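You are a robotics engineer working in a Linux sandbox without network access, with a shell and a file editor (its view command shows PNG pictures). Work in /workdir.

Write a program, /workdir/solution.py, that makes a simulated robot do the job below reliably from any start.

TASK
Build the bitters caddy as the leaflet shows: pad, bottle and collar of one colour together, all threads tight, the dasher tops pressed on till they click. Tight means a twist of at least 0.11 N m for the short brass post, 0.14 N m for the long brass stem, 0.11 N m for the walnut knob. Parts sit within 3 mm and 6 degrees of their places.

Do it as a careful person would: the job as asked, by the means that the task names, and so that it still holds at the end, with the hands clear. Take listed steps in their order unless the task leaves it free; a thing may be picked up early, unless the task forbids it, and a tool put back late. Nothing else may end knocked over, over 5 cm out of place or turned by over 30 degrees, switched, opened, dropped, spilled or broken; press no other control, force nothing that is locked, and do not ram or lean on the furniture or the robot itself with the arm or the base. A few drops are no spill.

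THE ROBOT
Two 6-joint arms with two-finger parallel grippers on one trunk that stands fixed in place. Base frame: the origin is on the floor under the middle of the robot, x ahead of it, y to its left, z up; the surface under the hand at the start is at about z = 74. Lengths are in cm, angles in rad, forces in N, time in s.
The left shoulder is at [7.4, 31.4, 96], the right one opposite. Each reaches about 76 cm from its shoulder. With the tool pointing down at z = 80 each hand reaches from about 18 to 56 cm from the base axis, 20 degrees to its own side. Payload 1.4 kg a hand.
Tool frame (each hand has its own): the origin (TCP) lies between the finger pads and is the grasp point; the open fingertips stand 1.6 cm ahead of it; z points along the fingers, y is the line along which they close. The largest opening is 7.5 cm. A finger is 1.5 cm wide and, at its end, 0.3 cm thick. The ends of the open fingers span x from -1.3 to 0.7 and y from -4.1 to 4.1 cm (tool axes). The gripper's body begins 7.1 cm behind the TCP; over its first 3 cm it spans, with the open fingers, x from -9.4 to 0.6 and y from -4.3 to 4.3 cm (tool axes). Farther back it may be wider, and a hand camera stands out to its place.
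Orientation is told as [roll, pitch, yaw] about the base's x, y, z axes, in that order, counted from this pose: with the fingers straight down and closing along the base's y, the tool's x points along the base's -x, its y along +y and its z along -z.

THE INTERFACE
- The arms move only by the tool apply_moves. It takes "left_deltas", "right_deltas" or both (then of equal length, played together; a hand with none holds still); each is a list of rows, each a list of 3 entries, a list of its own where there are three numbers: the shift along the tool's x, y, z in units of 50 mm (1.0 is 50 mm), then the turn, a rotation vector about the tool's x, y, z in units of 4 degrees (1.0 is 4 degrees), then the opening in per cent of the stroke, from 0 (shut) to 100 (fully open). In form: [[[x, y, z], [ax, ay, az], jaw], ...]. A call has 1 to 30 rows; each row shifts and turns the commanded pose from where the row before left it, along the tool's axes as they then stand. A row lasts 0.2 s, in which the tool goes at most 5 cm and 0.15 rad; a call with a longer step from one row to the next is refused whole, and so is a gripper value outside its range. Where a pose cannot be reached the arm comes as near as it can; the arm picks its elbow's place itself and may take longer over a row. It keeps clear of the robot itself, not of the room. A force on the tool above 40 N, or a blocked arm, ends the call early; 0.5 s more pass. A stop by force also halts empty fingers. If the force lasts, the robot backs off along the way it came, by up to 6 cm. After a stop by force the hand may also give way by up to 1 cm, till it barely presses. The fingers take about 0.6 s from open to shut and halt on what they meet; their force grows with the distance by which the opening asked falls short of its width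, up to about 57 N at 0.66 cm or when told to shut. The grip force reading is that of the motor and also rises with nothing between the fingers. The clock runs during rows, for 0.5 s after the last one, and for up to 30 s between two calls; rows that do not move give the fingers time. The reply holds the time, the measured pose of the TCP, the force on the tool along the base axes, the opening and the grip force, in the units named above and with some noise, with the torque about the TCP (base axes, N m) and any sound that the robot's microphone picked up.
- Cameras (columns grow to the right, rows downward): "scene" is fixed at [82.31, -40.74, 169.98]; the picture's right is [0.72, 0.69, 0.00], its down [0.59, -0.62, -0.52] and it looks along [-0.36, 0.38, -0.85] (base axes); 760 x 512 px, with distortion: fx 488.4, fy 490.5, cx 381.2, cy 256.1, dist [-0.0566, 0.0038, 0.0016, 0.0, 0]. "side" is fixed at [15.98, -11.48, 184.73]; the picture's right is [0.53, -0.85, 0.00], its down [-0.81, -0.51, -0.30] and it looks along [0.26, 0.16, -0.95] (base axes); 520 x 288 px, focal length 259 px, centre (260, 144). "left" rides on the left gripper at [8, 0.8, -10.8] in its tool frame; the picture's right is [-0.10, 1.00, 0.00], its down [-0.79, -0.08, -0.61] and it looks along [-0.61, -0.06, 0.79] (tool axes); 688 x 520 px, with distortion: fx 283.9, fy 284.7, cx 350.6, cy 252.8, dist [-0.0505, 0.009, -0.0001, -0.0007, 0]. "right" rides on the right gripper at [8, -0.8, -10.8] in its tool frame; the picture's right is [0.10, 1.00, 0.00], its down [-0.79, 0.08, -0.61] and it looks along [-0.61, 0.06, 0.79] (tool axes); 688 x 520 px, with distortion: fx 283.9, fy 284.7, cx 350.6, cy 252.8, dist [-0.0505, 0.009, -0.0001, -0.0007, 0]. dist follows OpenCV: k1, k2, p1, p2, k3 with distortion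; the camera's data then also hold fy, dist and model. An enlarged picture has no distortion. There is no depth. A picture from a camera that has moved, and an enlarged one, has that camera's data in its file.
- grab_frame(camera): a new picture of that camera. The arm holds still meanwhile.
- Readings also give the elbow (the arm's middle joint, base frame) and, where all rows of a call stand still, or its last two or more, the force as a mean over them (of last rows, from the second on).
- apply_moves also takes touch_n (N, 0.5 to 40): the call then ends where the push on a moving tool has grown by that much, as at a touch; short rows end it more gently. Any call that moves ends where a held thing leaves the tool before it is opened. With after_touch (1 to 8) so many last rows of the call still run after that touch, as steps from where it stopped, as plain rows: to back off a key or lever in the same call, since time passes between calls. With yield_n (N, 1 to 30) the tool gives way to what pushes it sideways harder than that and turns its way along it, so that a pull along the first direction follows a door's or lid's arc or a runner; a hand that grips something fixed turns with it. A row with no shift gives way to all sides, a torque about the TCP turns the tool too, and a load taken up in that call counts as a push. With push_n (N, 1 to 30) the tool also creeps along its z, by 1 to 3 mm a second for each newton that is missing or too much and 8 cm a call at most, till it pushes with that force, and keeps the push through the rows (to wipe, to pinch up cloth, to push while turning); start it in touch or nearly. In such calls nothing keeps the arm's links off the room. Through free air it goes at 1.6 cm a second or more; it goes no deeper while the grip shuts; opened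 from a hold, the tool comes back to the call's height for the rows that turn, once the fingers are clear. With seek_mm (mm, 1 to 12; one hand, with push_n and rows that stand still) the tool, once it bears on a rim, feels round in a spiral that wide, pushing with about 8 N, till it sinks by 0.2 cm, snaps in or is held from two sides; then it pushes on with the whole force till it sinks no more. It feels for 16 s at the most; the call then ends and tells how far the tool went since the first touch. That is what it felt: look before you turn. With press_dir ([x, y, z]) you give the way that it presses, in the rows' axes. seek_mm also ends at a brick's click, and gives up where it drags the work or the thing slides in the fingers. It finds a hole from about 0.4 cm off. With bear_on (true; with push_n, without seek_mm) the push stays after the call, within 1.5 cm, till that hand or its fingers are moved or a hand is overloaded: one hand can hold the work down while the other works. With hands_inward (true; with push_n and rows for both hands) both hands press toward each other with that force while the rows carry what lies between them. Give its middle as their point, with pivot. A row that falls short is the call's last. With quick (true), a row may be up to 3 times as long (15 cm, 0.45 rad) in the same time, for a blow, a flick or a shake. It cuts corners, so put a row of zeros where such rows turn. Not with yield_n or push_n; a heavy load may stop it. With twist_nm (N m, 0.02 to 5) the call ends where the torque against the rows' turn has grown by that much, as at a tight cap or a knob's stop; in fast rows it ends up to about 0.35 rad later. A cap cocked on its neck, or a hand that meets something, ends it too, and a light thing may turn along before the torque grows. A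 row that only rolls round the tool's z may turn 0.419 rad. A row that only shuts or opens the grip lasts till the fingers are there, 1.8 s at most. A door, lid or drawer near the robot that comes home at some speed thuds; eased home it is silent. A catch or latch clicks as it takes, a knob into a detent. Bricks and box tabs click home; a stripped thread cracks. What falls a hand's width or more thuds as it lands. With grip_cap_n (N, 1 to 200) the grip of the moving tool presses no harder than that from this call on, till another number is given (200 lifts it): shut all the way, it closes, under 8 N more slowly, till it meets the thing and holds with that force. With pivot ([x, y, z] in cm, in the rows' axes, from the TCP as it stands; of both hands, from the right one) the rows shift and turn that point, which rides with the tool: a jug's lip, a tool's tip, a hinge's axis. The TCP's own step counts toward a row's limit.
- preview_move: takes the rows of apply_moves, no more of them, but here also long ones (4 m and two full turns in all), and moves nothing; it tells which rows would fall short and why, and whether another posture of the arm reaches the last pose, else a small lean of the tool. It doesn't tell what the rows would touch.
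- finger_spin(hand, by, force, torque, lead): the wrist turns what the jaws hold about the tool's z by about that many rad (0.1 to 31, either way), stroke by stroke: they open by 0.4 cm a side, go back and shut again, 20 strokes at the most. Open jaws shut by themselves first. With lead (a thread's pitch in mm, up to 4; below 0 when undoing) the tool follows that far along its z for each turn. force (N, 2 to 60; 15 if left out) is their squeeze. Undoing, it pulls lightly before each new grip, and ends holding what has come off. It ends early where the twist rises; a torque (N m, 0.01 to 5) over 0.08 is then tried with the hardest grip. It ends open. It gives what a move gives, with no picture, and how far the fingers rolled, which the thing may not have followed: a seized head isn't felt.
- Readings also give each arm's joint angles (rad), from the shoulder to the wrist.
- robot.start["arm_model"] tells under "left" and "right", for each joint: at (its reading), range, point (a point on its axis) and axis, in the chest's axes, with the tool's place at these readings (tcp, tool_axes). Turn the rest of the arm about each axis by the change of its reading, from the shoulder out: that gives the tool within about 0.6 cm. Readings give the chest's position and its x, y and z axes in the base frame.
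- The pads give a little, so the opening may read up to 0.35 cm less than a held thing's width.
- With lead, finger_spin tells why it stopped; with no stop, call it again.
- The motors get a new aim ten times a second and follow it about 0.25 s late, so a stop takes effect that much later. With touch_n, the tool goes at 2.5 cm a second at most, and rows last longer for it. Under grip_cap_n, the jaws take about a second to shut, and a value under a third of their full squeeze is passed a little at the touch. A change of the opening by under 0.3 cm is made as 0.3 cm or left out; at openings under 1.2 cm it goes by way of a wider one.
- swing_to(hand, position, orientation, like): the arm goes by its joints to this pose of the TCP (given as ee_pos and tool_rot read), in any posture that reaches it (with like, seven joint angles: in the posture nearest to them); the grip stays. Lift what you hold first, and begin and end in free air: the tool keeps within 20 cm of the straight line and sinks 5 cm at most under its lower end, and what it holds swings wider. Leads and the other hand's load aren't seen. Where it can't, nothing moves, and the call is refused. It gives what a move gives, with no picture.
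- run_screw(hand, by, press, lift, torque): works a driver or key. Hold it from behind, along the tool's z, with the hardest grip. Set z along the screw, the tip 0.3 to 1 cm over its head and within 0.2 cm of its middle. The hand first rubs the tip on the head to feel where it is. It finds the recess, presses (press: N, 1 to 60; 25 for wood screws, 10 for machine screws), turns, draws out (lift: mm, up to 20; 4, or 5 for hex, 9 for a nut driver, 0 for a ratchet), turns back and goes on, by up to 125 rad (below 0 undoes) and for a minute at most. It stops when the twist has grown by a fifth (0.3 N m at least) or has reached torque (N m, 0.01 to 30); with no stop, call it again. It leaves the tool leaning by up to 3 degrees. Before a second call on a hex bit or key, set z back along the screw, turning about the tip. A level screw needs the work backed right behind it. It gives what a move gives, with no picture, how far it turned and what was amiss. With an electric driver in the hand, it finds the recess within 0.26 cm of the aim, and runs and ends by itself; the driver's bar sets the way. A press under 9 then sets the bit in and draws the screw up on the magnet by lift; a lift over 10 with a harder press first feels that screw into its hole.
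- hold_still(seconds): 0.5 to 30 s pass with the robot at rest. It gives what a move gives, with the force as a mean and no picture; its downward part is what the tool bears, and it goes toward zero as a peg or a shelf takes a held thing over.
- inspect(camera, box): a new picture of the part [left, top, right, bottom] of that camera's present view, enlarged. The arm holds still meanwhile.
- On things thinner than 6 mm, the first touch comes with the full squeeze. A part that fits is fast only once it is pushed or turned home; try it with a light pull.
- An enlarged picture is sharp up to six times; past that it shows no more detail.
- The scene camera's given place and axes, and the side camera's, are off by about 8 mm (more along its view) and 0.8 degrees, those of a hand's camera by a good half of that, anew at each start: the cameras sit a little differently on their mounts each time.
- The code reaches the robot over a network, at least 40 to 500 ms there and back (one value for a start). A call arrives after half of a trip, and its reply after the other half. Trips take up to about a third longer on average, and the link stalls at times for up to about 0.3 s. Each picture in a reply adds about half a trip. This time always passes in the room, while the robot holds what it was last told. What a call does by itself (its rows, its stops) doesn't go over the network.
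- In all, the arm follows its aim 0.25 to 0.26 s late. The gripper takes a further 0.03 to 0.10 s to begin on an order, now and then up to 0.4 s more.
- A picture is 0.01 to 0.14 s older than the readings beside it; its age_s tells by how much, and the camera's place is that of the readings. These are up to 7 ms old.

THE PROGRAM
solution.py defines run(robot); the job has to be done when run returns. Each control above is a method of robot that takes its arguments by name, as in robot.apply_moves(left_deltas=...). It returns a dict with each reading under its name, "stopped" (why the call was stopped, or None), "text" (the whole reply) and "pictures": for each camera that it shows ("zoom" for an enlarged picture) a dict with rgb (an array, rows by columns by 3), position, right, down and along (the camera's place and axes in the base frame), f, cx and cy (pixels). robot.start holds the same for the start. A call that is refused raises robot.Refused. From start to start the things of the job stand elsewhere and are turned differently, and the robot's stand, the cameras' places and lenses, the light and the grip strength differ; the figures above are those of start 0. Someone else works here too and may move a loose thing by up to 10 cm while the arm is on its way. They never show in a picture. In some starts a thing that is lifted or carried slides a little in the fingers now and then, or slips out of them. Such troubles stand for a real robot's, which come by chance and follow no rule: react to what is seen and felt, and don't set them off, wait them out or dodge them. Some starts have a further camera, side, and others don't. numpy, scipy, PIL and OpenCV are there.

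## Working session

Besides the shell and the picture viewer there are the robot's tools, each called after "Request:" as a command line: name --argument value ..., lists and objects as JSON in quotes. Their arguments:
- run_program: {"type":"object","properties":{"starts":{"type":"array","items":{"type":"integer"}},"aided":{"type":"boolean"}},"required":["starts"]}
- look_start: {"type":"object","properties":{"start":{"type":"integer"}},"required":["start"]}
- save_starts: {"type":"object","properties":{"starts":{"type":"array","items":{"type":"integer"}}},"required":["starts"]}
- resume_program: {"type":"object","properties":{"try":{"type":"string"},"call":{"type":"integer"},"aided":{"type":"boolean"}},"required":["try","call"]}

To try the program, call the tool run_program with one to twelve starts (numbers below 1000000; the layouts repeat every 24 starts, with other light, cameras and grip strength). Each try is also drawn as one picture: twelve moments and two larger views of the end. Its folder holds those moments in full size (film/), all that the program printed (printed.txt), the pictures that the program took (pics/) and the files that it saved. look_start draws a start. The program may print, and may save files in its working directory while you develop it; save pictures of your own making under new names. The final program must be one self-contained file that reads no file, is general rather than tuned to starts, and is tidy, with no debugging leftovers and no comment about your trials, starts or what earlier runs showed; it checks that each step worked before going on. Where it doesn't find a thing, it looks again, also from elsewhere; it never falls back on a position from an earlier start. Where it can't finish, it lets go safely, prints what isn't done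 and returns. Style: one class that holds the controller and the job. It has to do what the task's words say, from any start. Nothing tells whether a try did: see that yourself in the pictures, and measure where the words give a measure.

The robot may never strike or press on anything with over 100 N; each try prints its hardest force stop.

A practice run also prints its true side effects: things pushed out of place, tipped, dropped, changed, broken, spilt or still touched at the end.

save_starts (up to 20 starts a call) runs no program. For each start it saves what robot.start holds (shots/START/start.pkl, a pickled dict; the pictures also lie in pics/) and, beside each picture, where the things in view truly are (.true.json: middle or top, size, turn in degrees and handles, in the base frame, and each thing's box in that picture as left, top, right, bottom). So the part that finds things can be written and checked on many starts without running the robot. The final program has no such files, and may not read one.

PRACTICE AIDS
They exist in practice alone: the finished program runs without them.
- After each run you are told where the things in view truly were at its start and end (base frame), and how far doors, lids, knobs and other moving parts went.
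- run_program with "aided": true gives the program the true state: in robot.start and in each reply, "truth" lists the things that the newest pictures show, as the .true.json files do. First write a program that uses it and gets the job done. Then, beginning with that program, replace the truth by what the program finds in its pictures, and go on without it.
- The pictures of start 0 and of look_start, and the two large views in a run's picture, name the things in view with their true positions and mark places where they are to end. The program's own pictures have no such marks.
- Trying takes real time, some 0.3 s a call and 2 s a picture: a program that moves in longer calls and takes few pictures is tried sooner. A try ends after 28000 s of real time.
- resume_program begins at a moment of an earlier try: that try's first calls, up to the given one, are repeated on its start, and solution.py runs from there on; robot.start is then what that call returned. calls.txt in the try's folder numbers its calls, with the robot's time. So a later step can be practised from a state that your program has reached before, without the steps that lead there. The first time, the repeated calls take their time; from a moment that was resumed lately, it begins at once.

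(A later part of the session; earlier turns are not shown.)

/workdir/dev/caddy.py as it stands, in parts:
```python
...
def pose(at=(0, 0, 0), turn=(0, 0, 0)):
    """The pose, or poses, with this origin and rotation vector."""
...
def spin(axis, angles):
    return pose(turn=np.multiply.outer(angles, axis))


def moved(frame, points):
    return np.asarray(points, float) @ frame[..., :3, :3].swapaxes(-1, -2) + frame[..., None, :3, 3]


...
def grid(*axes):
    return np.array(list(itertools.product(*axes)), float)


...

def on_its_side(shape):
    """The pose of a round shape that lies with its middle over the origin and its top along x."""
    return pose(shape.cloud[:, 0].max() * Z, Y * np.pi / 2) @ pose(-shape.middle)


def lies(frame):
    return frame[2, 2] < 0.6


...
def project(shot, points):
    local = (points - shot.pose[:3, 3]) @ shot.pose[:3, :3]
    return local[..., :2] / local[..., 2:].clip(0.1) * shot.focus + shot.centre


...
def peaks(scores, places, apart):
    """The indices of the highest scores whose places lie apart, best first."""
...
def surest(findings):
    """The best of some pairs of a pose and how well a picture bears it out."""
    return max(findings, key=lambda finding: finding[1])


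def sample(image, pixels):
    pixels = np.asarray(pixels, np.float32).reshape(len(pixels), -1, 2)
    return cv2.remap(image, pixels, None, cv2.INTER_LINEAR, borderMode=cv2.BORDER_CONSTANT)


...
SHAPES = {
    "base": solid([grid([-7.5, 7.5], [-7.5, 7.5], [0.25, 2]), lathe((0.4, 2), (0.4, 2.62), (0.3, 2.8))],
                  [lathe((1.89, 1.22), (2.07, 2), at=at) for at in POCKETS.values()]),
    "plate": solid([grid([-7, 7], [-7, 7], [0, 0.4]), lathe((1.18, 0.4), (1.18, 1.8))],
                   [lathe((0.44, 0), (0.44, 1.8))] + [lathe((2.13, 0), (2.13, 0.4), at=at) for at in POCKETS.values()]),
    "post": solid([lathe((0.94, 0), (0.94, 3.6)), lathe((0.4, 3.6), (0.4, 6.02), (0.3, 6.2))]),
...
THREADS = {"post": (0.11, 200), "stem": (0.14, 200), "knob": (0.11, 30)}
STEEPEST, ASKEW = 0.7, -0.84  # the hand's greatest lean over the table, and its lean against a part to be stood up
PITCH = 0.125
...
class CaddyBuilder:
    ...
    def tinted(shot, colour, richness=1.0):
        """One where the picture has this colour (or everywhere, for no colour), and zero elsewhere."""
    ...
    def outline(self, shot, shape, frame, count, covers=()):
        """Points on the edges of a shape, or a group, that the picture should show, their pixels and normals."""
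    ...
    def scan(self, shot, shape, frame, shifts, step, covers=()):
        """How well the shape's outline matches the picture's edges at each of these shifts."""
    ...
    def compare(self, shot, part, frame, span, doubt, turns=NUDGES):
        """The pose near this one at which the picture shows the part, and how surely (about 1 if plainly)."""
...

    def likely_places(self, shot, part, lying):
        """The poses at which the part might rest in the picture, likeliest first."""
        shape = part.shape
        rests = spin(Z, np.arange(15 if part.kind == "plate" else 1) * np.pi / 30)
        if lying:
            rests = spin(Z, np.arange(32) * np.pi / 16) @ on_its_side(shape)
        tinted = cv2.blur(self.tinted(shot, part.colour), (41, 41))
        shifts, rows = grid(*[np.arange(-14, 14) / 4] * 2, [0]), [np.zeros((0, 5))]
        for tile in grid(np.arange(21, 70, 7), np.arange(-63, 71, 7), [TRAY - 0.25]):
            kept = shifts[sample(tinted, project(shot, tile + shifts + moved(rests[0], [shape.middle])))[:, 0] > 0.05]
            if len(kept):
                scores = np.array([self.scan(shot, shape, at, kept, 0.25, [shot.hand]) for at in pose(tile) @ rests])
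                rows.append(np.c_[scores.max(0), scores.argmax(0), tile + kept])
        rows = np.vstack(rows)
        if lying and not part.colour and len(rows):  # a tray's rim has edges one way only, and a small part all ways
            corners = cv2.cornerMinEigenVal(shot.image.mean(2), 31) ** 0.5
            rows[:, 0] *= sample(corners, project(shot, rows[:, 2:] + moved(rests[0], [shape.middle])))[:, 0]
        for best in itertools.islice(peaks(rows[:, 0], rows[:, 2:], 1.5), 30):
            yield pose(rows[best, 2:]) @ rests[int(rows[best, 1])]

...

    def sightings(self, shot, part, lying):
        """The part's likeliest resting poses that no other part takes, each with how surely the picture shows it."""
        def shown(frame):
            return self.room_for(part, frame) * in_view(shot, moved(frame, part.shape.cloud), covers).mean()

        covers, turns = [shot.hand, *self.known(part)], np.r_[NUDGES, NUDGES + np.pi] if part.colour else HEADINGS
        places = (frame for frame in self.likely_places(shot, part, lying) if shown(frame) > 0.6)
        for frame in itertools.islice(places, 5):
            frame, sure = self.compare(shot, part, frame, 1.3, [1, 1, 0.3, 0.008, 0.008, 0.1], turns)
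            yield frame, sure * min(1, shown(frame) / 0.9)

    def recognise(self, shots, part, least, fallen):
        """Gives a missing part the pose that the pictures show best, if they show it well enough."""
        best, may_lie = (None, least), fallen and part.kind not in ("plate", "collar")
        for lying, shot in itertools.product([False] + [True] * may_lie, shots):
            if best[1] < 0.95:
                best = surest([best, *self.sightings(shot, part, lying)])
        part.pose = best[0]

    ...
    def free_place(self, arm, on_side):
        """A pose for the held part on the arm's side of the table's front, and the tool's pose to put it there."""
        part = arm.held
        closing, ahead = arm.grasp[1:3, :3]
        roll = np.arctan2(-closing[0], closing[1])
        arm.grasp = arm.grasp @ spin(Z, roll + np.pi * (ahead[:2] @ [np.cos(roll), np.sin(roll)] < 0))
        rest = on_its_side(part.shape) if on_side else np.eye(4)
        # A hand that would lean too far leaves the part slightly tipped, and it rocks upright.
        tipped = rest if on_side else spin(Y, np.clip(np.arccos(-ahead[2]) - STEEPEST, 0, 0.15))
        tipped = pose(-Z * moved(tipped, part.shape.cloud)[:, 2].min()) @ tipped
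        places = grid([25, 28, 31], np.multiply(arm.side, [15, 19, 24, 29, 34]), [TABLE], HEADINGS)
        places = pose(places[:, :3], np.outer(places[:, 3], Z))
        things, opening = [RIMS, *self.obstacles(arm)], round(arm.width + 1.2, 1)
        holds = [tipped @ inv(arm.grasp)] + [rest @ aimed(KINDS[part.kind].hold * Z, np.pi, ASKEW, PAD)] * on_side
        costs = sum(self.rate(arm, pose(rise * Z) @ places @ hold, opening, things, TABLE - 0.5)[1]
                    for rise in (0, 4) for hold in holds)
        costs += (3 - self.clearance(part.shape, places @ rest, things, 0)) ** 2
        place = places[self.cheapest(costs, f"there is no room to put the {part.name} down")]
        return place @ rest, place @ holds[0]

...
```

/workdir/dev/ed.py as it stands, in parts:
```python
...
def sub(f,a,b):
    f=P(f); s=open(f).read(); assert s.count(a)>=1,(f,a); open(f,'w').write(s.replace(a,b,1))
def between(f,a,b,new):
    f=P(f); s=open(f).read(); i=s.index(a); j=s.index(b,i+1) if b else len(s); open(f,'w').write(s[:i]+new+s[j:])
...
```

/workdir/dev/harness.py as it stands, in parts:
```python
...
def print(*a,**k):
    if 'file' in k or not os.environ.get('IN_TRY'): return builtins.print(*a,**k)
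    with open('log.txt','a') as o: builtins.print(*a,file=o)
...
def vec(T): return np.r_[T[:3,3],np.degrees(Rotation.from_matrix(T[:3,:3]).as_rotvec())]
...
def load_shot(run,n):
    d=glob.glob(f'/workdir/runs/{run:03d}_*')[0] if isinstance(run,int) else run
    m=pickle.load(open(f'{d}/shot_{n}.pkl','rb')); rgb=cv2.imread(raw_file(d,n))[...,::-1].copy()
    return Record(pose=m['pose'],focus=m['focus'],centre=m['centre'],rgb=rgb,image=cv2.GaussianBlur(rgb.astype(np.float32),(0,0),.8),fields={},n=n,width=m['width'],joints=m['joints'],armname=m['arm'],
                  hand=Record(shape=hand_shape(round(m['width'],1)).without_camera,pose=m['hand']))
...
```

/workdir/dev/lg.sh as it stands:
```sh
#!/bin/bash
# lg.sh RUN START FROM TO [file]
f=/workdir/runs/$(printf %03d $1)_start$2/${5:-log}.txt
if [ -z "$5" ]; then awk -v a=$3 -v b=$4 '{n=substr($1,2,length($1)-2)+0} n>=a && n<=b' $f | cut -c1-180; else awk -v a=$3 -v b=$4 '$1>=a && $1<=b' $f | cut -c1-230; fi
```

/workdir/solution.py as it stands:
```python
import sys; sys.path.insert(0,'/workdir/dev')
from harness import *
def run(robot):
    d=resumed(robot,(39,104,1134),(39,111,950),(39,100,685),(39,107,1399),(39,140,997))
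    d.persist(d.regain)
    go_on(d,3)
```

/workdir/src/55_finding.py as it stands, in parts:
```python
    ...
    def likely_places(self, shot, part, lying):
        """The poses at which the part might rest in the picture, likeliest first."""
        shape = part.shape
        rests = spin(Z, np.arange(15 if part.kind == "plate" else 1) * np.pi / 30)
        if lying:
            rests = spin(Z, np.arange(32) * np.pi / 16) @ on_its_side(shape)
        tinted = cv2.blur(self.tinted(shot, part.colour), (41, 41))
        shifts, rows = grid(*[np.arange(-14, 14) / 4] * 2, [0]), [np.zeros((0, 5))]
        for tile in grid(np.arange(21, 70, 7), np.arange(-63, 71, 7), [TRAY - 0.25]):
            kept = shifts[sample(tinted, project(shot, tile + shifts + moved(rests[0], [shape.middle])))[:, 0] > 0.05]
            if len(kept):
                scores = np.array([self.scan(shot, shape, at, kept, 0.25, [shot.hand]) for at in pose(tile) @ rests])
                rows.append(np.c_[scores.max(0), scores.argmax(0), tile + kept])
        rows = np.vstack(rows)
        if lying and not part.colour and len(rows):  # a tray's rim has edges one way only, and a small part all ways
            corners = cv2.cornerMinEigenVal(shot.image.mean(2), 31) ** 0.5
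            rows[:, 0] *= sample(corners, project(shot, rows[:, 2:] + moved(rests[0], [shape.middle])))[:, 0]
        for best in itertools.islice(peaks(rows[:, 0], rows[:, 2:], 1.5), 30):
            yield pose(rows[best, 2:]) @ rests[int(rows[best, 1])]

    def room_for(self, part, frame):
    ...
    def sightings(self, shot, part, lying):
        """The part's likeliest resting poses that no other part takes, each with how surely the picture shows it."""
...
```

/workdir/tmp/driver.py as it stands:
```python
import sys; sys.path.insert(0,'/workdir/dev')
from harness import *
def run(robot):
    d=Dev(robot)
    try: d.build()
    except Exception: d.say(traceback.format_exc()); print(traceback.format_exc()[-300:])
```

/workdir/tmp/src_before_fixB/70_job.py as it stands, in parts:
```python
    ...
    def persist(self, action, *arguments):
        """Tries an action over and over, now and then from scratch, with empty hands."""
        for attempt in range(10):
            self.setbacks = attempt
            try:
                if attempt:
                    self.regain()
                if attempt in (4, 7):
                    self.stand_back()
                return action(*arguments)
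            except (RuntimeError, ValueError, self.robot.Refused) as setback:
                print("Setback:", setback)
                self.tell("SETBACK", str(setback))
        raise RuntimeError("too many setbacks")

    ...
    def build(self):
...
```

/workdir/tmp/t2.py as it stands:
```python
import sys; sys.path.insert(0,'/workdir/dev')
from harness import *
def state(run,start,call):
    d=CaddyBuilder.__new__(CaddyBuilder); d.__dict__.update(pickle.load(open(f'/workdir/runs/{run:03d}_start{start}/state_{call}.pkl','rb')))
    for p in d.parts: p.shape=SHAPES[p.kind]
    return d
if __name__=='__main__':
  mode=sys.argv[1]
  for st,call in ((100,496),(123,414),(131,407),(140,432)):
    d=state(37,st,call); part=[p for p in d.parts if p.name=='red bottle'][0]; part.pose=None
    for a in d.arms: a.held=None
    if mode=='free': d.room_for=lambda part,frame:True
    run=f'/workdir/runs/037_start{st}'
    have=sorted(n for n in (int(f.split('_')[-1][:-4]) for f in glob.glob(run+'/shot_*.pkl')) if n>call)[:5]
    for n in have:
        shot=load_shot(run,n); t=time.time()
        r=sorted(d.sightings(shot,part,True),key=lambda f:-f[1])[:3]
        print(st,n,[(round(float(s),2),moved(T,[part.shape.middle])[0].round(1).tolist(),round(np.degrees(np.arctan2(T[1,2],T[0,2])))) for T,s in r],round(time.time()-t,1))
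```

```bash
cd /workdir; grep "recognise dasher" runs/039_start107/log.txt | head -5; dev/lg.sh 41 100 686 770 | grep -v "saw .*bottle\|saw .*collar\|saw dasher\|saw knob"; dev/lg.sh 41 100 697 711 trace; grep -h "^7[0-9][0-9] " runs/041_start100/settle.txt | head; ls runs/044_start107/ | grep -v "shot_\|fit_"; ls runs/044_start107/film
```

```text
[82]   recognise dasher [ 42.9 -24.8  74.    0.    0.2   0.1]
[82]   recognise dasher [44.8 35.2 73.7  0.1  0.2 -0.4]
[82]   recognise dasher [43.3 50.  73.9 -0.   0.1  0.7]
[82]   recognise dasher [ 35.1 -23.3  73.3  -0.   -0.1   0.3]
[1053]   recognise dasher [ 35.1 -23.3  73.6  -0.1  -0.1  -0.2]
[687] install brass stem
[690]   recognise brass stem None
[692]   recognise brass stem [  64.7  -15.8   74.6 -126.7    1.7  126.3]
[693]   hold [ 58.6 -15.7  75.7] tilt 30 q [0.31 0.98 1.31 0.29 1.75 0.27]
[696]     saw brass stem True 0.98 [-0.15 -0.04  0.52 -0.   -0.03  0.07]
[696]   hold [ 58.4 -15.7  76.3] tilt 30 q [0.31 0.96 1.32 0.3  1.75 0.27]
[701]     saw brass stem True 0.98 [ 0.04 -0.07  0.   -0.    0.11 -0.08]
[711] SETBACK the fingers rest on something beside the brass stem
[711] ===== before regain t=1786 cpu=5
[712] install brass stem
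[713]   hold [ 58.5 -15.8  76.3] tilt 30 q [0.31 0.96 1.31 0.3  1.75 0.27]
[717]     saw brass stem True 1.0 [-0.02  0.04  0.02 -0.02 -0.1   0.01]
[717]   hold [ 58.4 -15.7  76.3] tilt 30 q [0.31 0.96 1.31 0.3  1.75 0.27]
[720]     saw brass stem True 0.99 [ 0.02 -0.09 -0.02  0.    0.15 -0.08]
[730] SETBACK the fingers rest on something beside the brass stem
[730] ===== before regain t=1840 cpu=7
[731] install brass stem
[732]   hold [ 58.5 -15.8  76.3] tilt 30 q [0.31 0.96 1.31 0.31 1.75 0.27]
[737]     saw brass stem True 0.99 [ 0.03  0.02 -0.04 -0.01 -0.15  0.04]
[737]   hold [ 58.5 -15.8  76.2] tilt 30 q [0.31 0.97 1.31 0.3  1.75 0.27]
[741]     saw brass stem True 0.98 [ 0.02 -0.11  0.05  0.01  0.15 -0.12]
[751] SETBACK the fingers rest on something beside the brass stem
[751] ===== before regain t=1901 cpu=8
[752] install brass stem
[753]   hold [ 58.8 -16.4  76.2] tilt 33 q [0.11 1.14 1.02 0.56 1.12 0.27]
[757]     saw brass stem True 0.89 [-0.07  0.22 -0.07  0.01  0.31  0.2 ]
[757]   hold [ 58.7 -16.2  76.2] tilt 33 q [0.11 1.15 1.01 0.57 1.12 0.27]
[761]     saw brass stem True 0.9 [-0.04  0.08 -0.01 -0.03  0.17  0.15]
697 apply r 2 t 1740.3 [58.56, -14.91, 80.18] [-0.012, -0.56, 0.004] w 2.9 0.0 F [2.2, 0.5, -2.7] [0.05, -0.03, -0.06]
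698 apply r 14 t 1744.0 [59.21, -14.71, 80.91] [-0.002, -0.585, -0.005] w 2.9 0.0 F [9.0, 2.7, -2.1] [0.0, -0.08, -0.02]
699 apply r 14 t 1747.8 [59.16, -14.73, 80.98] [-0.003, -0.585, -0.005] w 2.9 0.0 F [1.8, 0.7, 0.0] [0.04, 0.03, -0.02]
700 apply r 14 t 1751.5 [59.19, -14.81, 81.36] [-0.007, -0.59, -0.003] w 2.9 0.1 F [-0.5, 0.4, 0.6] [-0.04, 0.0, 0.02]
702 apply r 3 t 1754.0 [59.41, -14.78, 80.04] [-0.002, -0.592, -0.009] w 2.9 0.0 F [3.8, 2.2, 1.7] [-0.03, 0.09, 0.04]
703 apply r 6 t 1756.1 [59.44, -14.83, 77.64] [-0.002, -0.593, -0.01] w 2.9 1.1 F [-7.8, -1.8, 2.7] [-0.07, 0.04, 0.03]
704 apply r 14 t 1759.9 [59.72, -14.59, 77.75] [0.002, -0.604, -0.01] w 2.9 0.1 F [2.1, 0.6, 0.2] [0.01, 0.05, 0.01]
705 apply r 14 t 1763.6 [59.64, -14.7, 77.69] [0.005, -0.602, -0.009] w 2.9 0.0 F [-1.4, -0.5, 2.0] [0.08, -0.06, 0.04]
706 apply r 14 t 1767.2 [59.57, -14.64, 77.71] [0.005, -0.595, -0.011] w 2.9 0.0 F [4.8, 1.6, -1.1] [0.02, 0.05, 0.08]
707 apply r 14 t 1771.0 [59.67, -14.75, 77.69] [0.0, -0.595, -0.012] w 2.9 0.0 F [-2.5, -0.8, 1.8] [0.04, -0.05, 0.02]
708 apply r 14 t 1774.7 [59.73, -14.81, 77.66] [0.007, -0.597, -0.011] w 2.9 0.1 F [1.9, 0.5, 2.5] [0.04, 0.05, 0.06]
709 apply r 14 t 1778.5 [59.68, -14.64, 77.65] [0.004, -0.604, -0.016] w 2.9 0.0 F [4.6, 2.3, 2.5] [0.08, 0.13, -0.02]
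710 apply r 14 t 1782.2 [59.65, -14.71, 77.66] [-0.002, -0.597, -0.009] w 2.9 0.0 F [2.1, 2.1, 2.7] [-0.03, 0.11, 0.0]
711 apply r 14 t 1785.9 [59.66, -14.71, 77.65] [-0.002, -0.597, -0.007] w 2.9 0.0 F [5.9, 2.7, 3.8] [0.05, 0.14, 0.0]
700 right (0.15,) [0.21, 0.19, 0.14]
711 right (0.15,) [0.56, 0.45, 0.44, 0.47, 0.5, 0.47, 0.44, 0.44]
716 right (0.4,) [1.18, 0.44]
719 right (0.15,) [0.08]
730 right (0.15,) [0.49, 0.48, 0.49, 0.51, 0.49, 0.42, 0.4, 0.41]
736 right (0.4,) [1.2, 0.5, 0.17]
740 right (0.15,) [0.15, 0.09]
751 right (0.15,) [0.47, 0.5, 0.44, 0.37, 0.42, 0.45, 0.43, 0.43]
756 right (0.4,) [0.82, 0.44]
760 right (0.15,) [0.17, 0.14]
calls.txt
film
film.png
log.txt
pics
printed.txt
solution.py
state_1399.pkl
state_1444.pkl
state_1470.pkl
trace.txt
00_0s.png
01_94s.png
02_157s.png
03_353s.png
04_691s.png
05_951s.png
06_1303s.png
07_1604s.png
08_2204s.png
09_3012s.png
10_3338s.png
11_3737s.png
```

View /workdir/runs/044_start107/film.png

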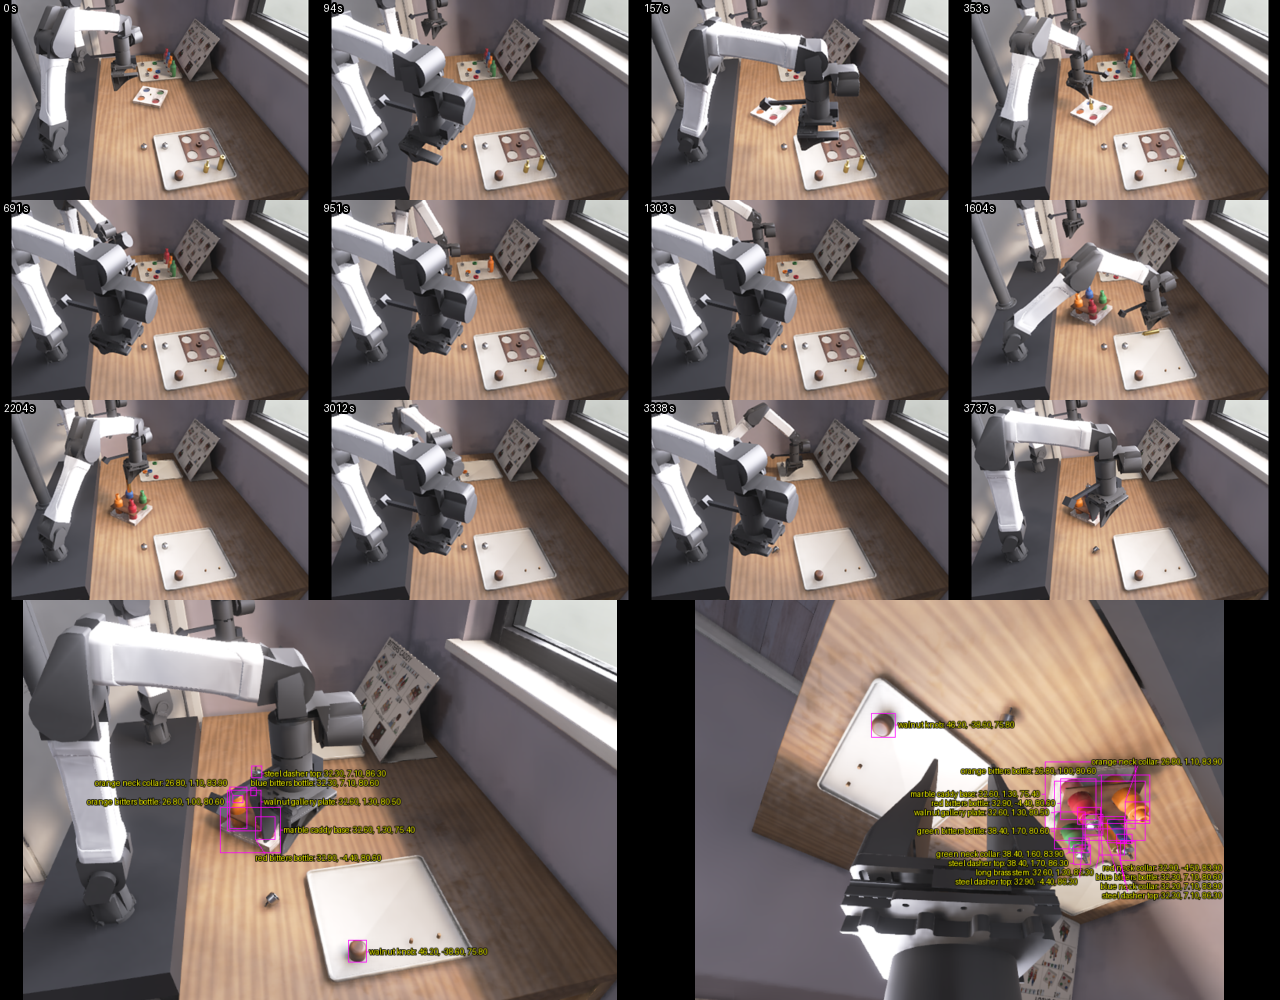

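```bash
cd /workdir; cat > tmp/e.py <<'EOF'
import sys; sys.path.insert(0,'/workdir/dev')
from ed import *
between('55_finding.py','''        tinted = cv2.blur(''','''        for best in itertools.islice(peaks(rows''','''        tinted = cv2.blur(self.tinted(shot, part.colour), (41, 41))
        # A part that lies and has no colour is told from a tray's rim by having edges all ways.
        cornered = cv2.cornerMinEigenVal(shot.image.mean(2), 31).clip(0) ** 0.5 if lying and not part.colour else None
        shifts, rows = grid(*[np.arange(-14, 14) / 4] * 2, [0]), [np.zeros((0, 5))]
        for tile in grid(np.arange(21, 70, 7), np.arange(-63, 71, 7), [TRAY - 0.25]):
            pixels = project(shot, tile + shifts + moved(rests[0], [shape.middle]))
            kept = sample(tinted, pixels)[:, 0] > 0.05
            if kept.any():
                scores = np.array([self.scan(shot, shape, at, shifts[kept], 0.25, [shot.hand])
                                   for at in pose(tile) @ rests])
                weights = 1 if cornered is None else sample(cornered, pixels[kept])[:, 0]
                rows.append(np.c_[scores.max(0) * weights, scores.argmax(0), tile + shifts[kept]])
        rows = np.vstack(rows)
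''')
sub('70_job.py','except (RuntimeError, ValueError, self.robot.Refused) as setback','except (RuntimeError, ValueError, cv2.error, self.robot.Refused) as setback')
build()
EOF
python3 tmp/e.py; cat > tmp/t11.py <<'EOF'
import sys,re; sys.path.insert(0,'/workdir/tmp')
from t2 import *
R='/workdir/runs/044_start107'; d=state(44,107,1470); part=[p for p in d.parts if p.kind=='dasher' and not p.done][0]
for n in (1405,1407,1473,1475,1477):
    shot=load_shot(R,n); t=time.time()
    print(n,[(round(float(s),2),moved(T,[part.shape.middle])[0].round(1).tolist()) for T,s in sorted(d.sightings(shot,part,True),key=lambda f:-f[1])[:3]],round(time.time()-t,1))
EOF
python3 tmp/t11.py; cp tmp/driver.py solution.py
```

```text
1405 [(0.58, [30.5, -24.3, 75.5]), (0.41, [61.3, -37.5, 75.4]), (0.14, [47.6, -24.1, 75.5])] 11.9
1407 [(0.7, [63.6, -17.8, 75.3]), (0.54, [31.9, -25.3, 75.5]), (0.21, [46.7, -12.0, 75.6])] 10.2
1473 [(0.58, [32.2, -24.2, 75.3]), (0.56, [40.6, -18.5, 75.6]), (0.54, [30.7, -24.2, 75.7])] 12.2
1475 [(0.52, [31.8, -25.2, 75.5]), (0.51, [31.6, -23.8, 75.1]), (0.45, [39.8, -17.7, 75.5])] 11.5
1477 [(0.61, [32.0, -24.3, 75.2]), (0.57, [63.3, -43.1, 75.7]), (0.56, [63.5, -43.1, 75.5])] 14.0
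```

```bash
cd /workdir; cat > tmp/t12.py <<'EOF'
import sys,re; sys.path.insert(0,'/workdir/tmp')
from t2 import *
R='/workdir/runs/044_start107'; d=state(44,107,1470); part=[p for p in d.parts if p.kind=='dasher' and not p.done][0]
tiles=[]
for n in (1405,1407,1473,1475,1477):
    shot=load_shot(R,n)
    res=[d.compare(shot,part,pose([31.5,-24.5,74.])@on_its_side(part.shape),2,[1,1,.3,.008,.008,.1],HEADINGS[k:k+1]) for k in range(24)]
    T,s=surest(res); print(n,np.round([r[1] for r in res],2),vec(T).round(1))
    im=shot.rgb.copy(); P,uv,_=d.outline(shot,part.shape,T,120)
    cc=project(shot,moved(T,[part.shape.middle]))[0]; k=4; M=np.array([[k,0,200-cc[0]*k],[0,k,200-cc[1]*k]]); t=cv2.warpAffine(im,M,(400,400),flags=cv2.INTER_CUBIC)
    for u in uv: cv2.circle(t,tuple(((u-cc)*k+200).astype(int).tolist()),2,(255,0,255),-1)
    tiles.append(t)
cv2.imwrite('/workdir/tmp/a.png',np.hstack(tiles)[...,::-1])
EOF
python3 tmp/t12.py
```

```text
1405 [0.47 0.53 0.52 0.48 0.42 0.45 0.48 0.49 0.6  0.47 0.39 0.38 0.45 0.48 0.46 0.37 0.36 0.38 0.53 0.53 0.4  0.42 0.39 0.46] [ 31.3 -25.6  75.1 -86.2  56.7  86. ]
1407 [0.43 0.35 0.41 0.39 0.3  0.38 0.39 0.44 0.4  0.38 0.35 0.4  0.46 0.48 0.39 0.39 0.43 0.43 0.44 0.41 0.46 0.39 0.35 0.45] [  33.9  -23.8   75.2  121.2   12.2 -121.2]
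1473 [0.35 0.47 0.49 0.42 0.41 0.44 0.44 0.53 0.44 0.47 0.41 0.34 0.38 0.58 0.52 0.54 0.39 0.4  0.41 0.43 0.52 0.41 0.47 0.28] [  33.5  -23.5   75.1  112.6   26.9 -112.2]
1475 [0.35 0.33 0.44 0.35 0.47 0.4  0.42 0.53 0.4  0.33 0.3  0.29 0.35 0.32 0.38 0.36 0.43 0.35 0.36 0.46 0.43 0.42 0.28 0.35] [ 32.2 -26.7  75.2 -82.2  60.   82.1]
1477 [0.5  0.58 0.59 0.53 0.44 0.45 0.48 0.5  0.48 0.48 0.51 0.32 0.48 0.45 0.47 0.49 0.44 0.45 0.43 0.51 0.47 0.45 0.44 0.51] [ 30.7 -25.   75.1 -24.7  87.4  24.8]
```

View /workdir/tmp/a.png

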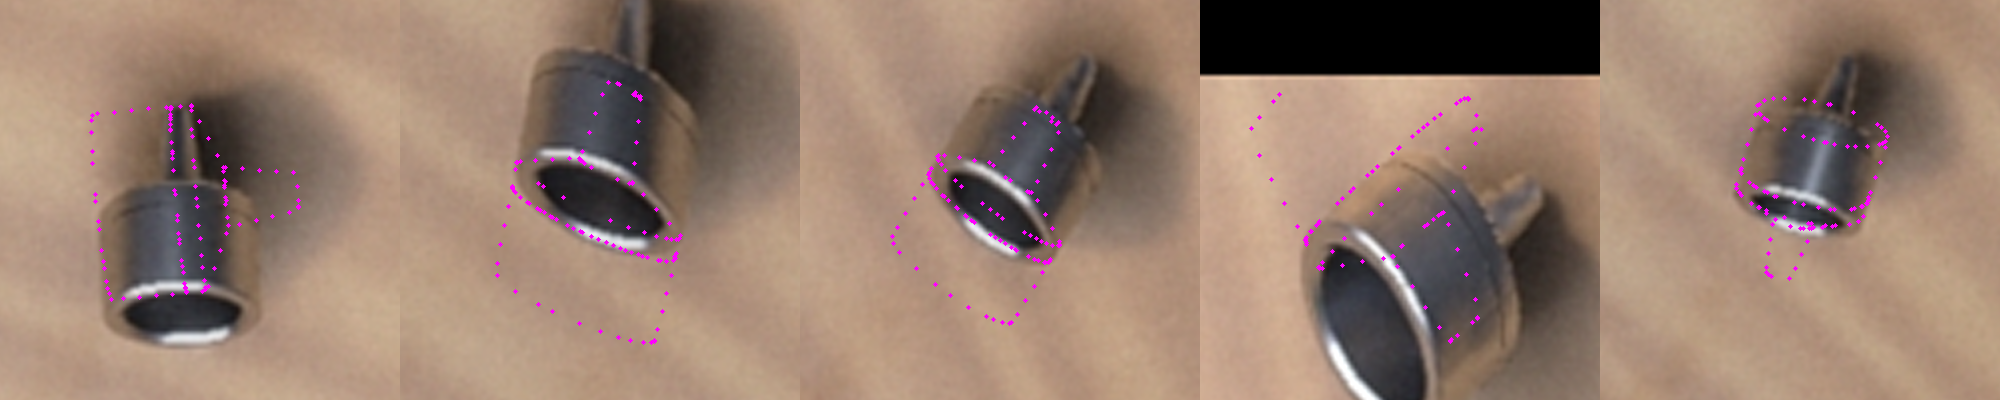

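```bash
cd /workdir; cat > tmp/e.py <<'EOF'
import sys; sys.path.insert(0,'/workdir/dev')
from ed import *
between('10_geometry.py','def on_its_side','def lies','''def resting(shape, tilt):
    """The pose of a shape that rests on the ground with its middle over the origin and its top tilted toward x."""
    frame = spin(Y, tilt) @ pose(-shape.middle)
    return pose(-Z * moved(frame, shape.cloud)[:, 2].min()) @ frame


''')
sub('20_models.py','STEEPEST, ASKEW','''# For each kind of part that can topple: the tilts at which it comes to rest.
SIDEWAYS = np.pi / 2
FALLEN = {"bottle": [SIDEWAYS], "stem": [SIDEWAYS], "knob": [SIDEWAYS], "post": [SIDEWAYS], "dasher": [SIDEWAYS, 2.16]}
STEEPEST, ASKEW''')
between('55_finding.py','    def likely_places','        tinted = cv2.blur(','''    def likely_places(self, shot, part, tilt):
        """The poses at which the part might rest in the picture with this tilt, likeliest first."""
        shape = part.shape
        turns = np.arange(32) * np.pi / 16 if tilt else np.arange(15 if part.kind == "plate" else 1) * np.pi / 30
        rests = spin(Z, turns) @ resting(shape, tilt)
''')
sub('55_finding.py','if lying and not part.colour else None','if tilt and not part.colour else None')
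sub('55_finding.py','def sightings(self, shot, part, lying)','def sightings(self, shot, part, tilt)')
sub('55_finding.py','self.likely_places(shot, part, lying)','self.likely_places(shot, part, tilt)')
between('55_finding.py','        best, may_lie =','        part.pose = best[0]','''        best = None, least
        for tilt, shot in itertools.product([0] + FALLEN.get(part.kind, []) * fallen, shots):
            if best[1] < 0.95:
                best = surest([best, *self.sightings(shot, part, tilt)])
''')
between('60_handling.py','        rest = on_its_side','        places = grid(','''        rest = resting(part.shape, SIDEWAYS * on_side)
        # A hand that would lean too far leaves the part slightly tipped, and it rocks upright.
        tipped = rest if on_side else resting(part.shape, np.clip(np.arccos(-ahead[2]) - STEEPEST, 0, 0.15))
''')
build()
EOF
python3 tmp/e.py; sed -i 's/d.sightings(shot,part,True)/d.sightings(shot,part,2.16)/' tmp/t11.py; python3 tmp/t11.py; cd dev; python3 -c "
from caddy import *
for k,s in SHAPES.items(): print(k,s.middle.round(3),resting(s,0)[:3,3].round(3),resting(s,SIDEWAYS)[:3,3].round(3),resting(s,.15)[:3,3].round(3))"
```

```text
1405 [(0.75, [31.1, -24.5, 74.7]), (0.54, [61.3, -37.5, 75.1]), (0.5, [40.7, -18.5, 75.2])] 11.9
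1407 [(0.71, [64.1, -18.6, 75.2]), (0.7, [31.3, -24.5, 74.7]), (0.45, [41.0, -18.2, 75.3])] 10.2
1473 [(0.78, [31.1, -24.6, 74.8]), (0.66, [64.8, -19.5, 75.3]), (0.62, [31.0, -24.6, 75.3])] 12.3
1475 [(0.75, [31.3, -24.5, 74.9]), (0.74, [31.3, -24.5, 74.9]), (0.73, [31.3, -24.5, 74.9])] 11.0
1477 [(0.73, [30.9, -24.8, 74.9]), (0.7, [63.6, -42.5, 75.1]), (0.46, [40.5, -43.0, 75.3])] 12.2
base [0.    0.    1.525] [ 0.    0.   -0.25] [-1.525  0.     7.5  ] [-0.228  0.     0.874]
plate [0.  0.  0.9] [0. 0. 0.] [-0.9  0.   7. ] [-0.134  0.     1.046]
post [0.  0.  3.1] [0. 0. 0.] [-3.1   0.    0.94] [-0.463  0.     0.14 ]
stem [0.  0.  3.9] [0. 0. 0.] [-3.9   0.    0.95] [-0.583  0.     0.142]
knob [0.  0.  1.3] [0. 0. 0.] [-1.3  0.   1.6] [-0.194  0.     0.239]
bottle [0.  0.  5.4] [0. 0. 0.] [-5.4   0.    1.99] [-0.807  0.     0.297]
collar [0.   0.   0.55] [0. 0. 0.] [-0.55  0.    1.64] [-0.082  0.     0.245]
dasher [0.  0.  1.5] [0. 0. 0.] [-1.5   0.    1.25] [-0.224  0.     0.187]
```

```bash
cd /workdir; cp tmp/driver.py solution.py; python3 dev/final.py tmp/final_chk.py; df -h /workdir | tail -1; cat dev/sum.py
```

```text
kw never read maxsize; kw never read borderMode; kw never read initial; kw never read grip_cap_n; kw never read rgb; kw never read keepdims; kw never read keepdims; kw never read position; kw never read orientation; kw never read like; kw never read default; kw never read rgb; kw never read keepdims; kw never read f_scale; kw never read x_scale; kw never read max_nfev; kw never read keepdims; 1335 lines
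/dev/vda        252G   11G   71G  13% /
import sys,glob,re
for f in sorted(sum([glob.glob(f'/workdir/runs/{int(r):03d}_*/log.txt') for r in sys.argv[1:]],[])):
    out=[];n=0
    for l in open(f):
        if 'SETBACK' in l: out.append(l.split(']')[0][1:]+':'+l.split('SETBACK')[1].strip()[:75])
        elif l.startswith(('Giving','Not done','The ','Traceback')) or 'Error' in l: out.append(l.strip()[:90])
        elif '=====' in l and ' done' in l: n+=1; last=l
        elif 'heard' in l and 'snap' not in l and 'click' not in l: out.append(l.strip()[:90])
    print(f.split('/')[-2],f'({int(f.split("/")[-2][9:])%24})',n,'done |',' | '.join(out))
```

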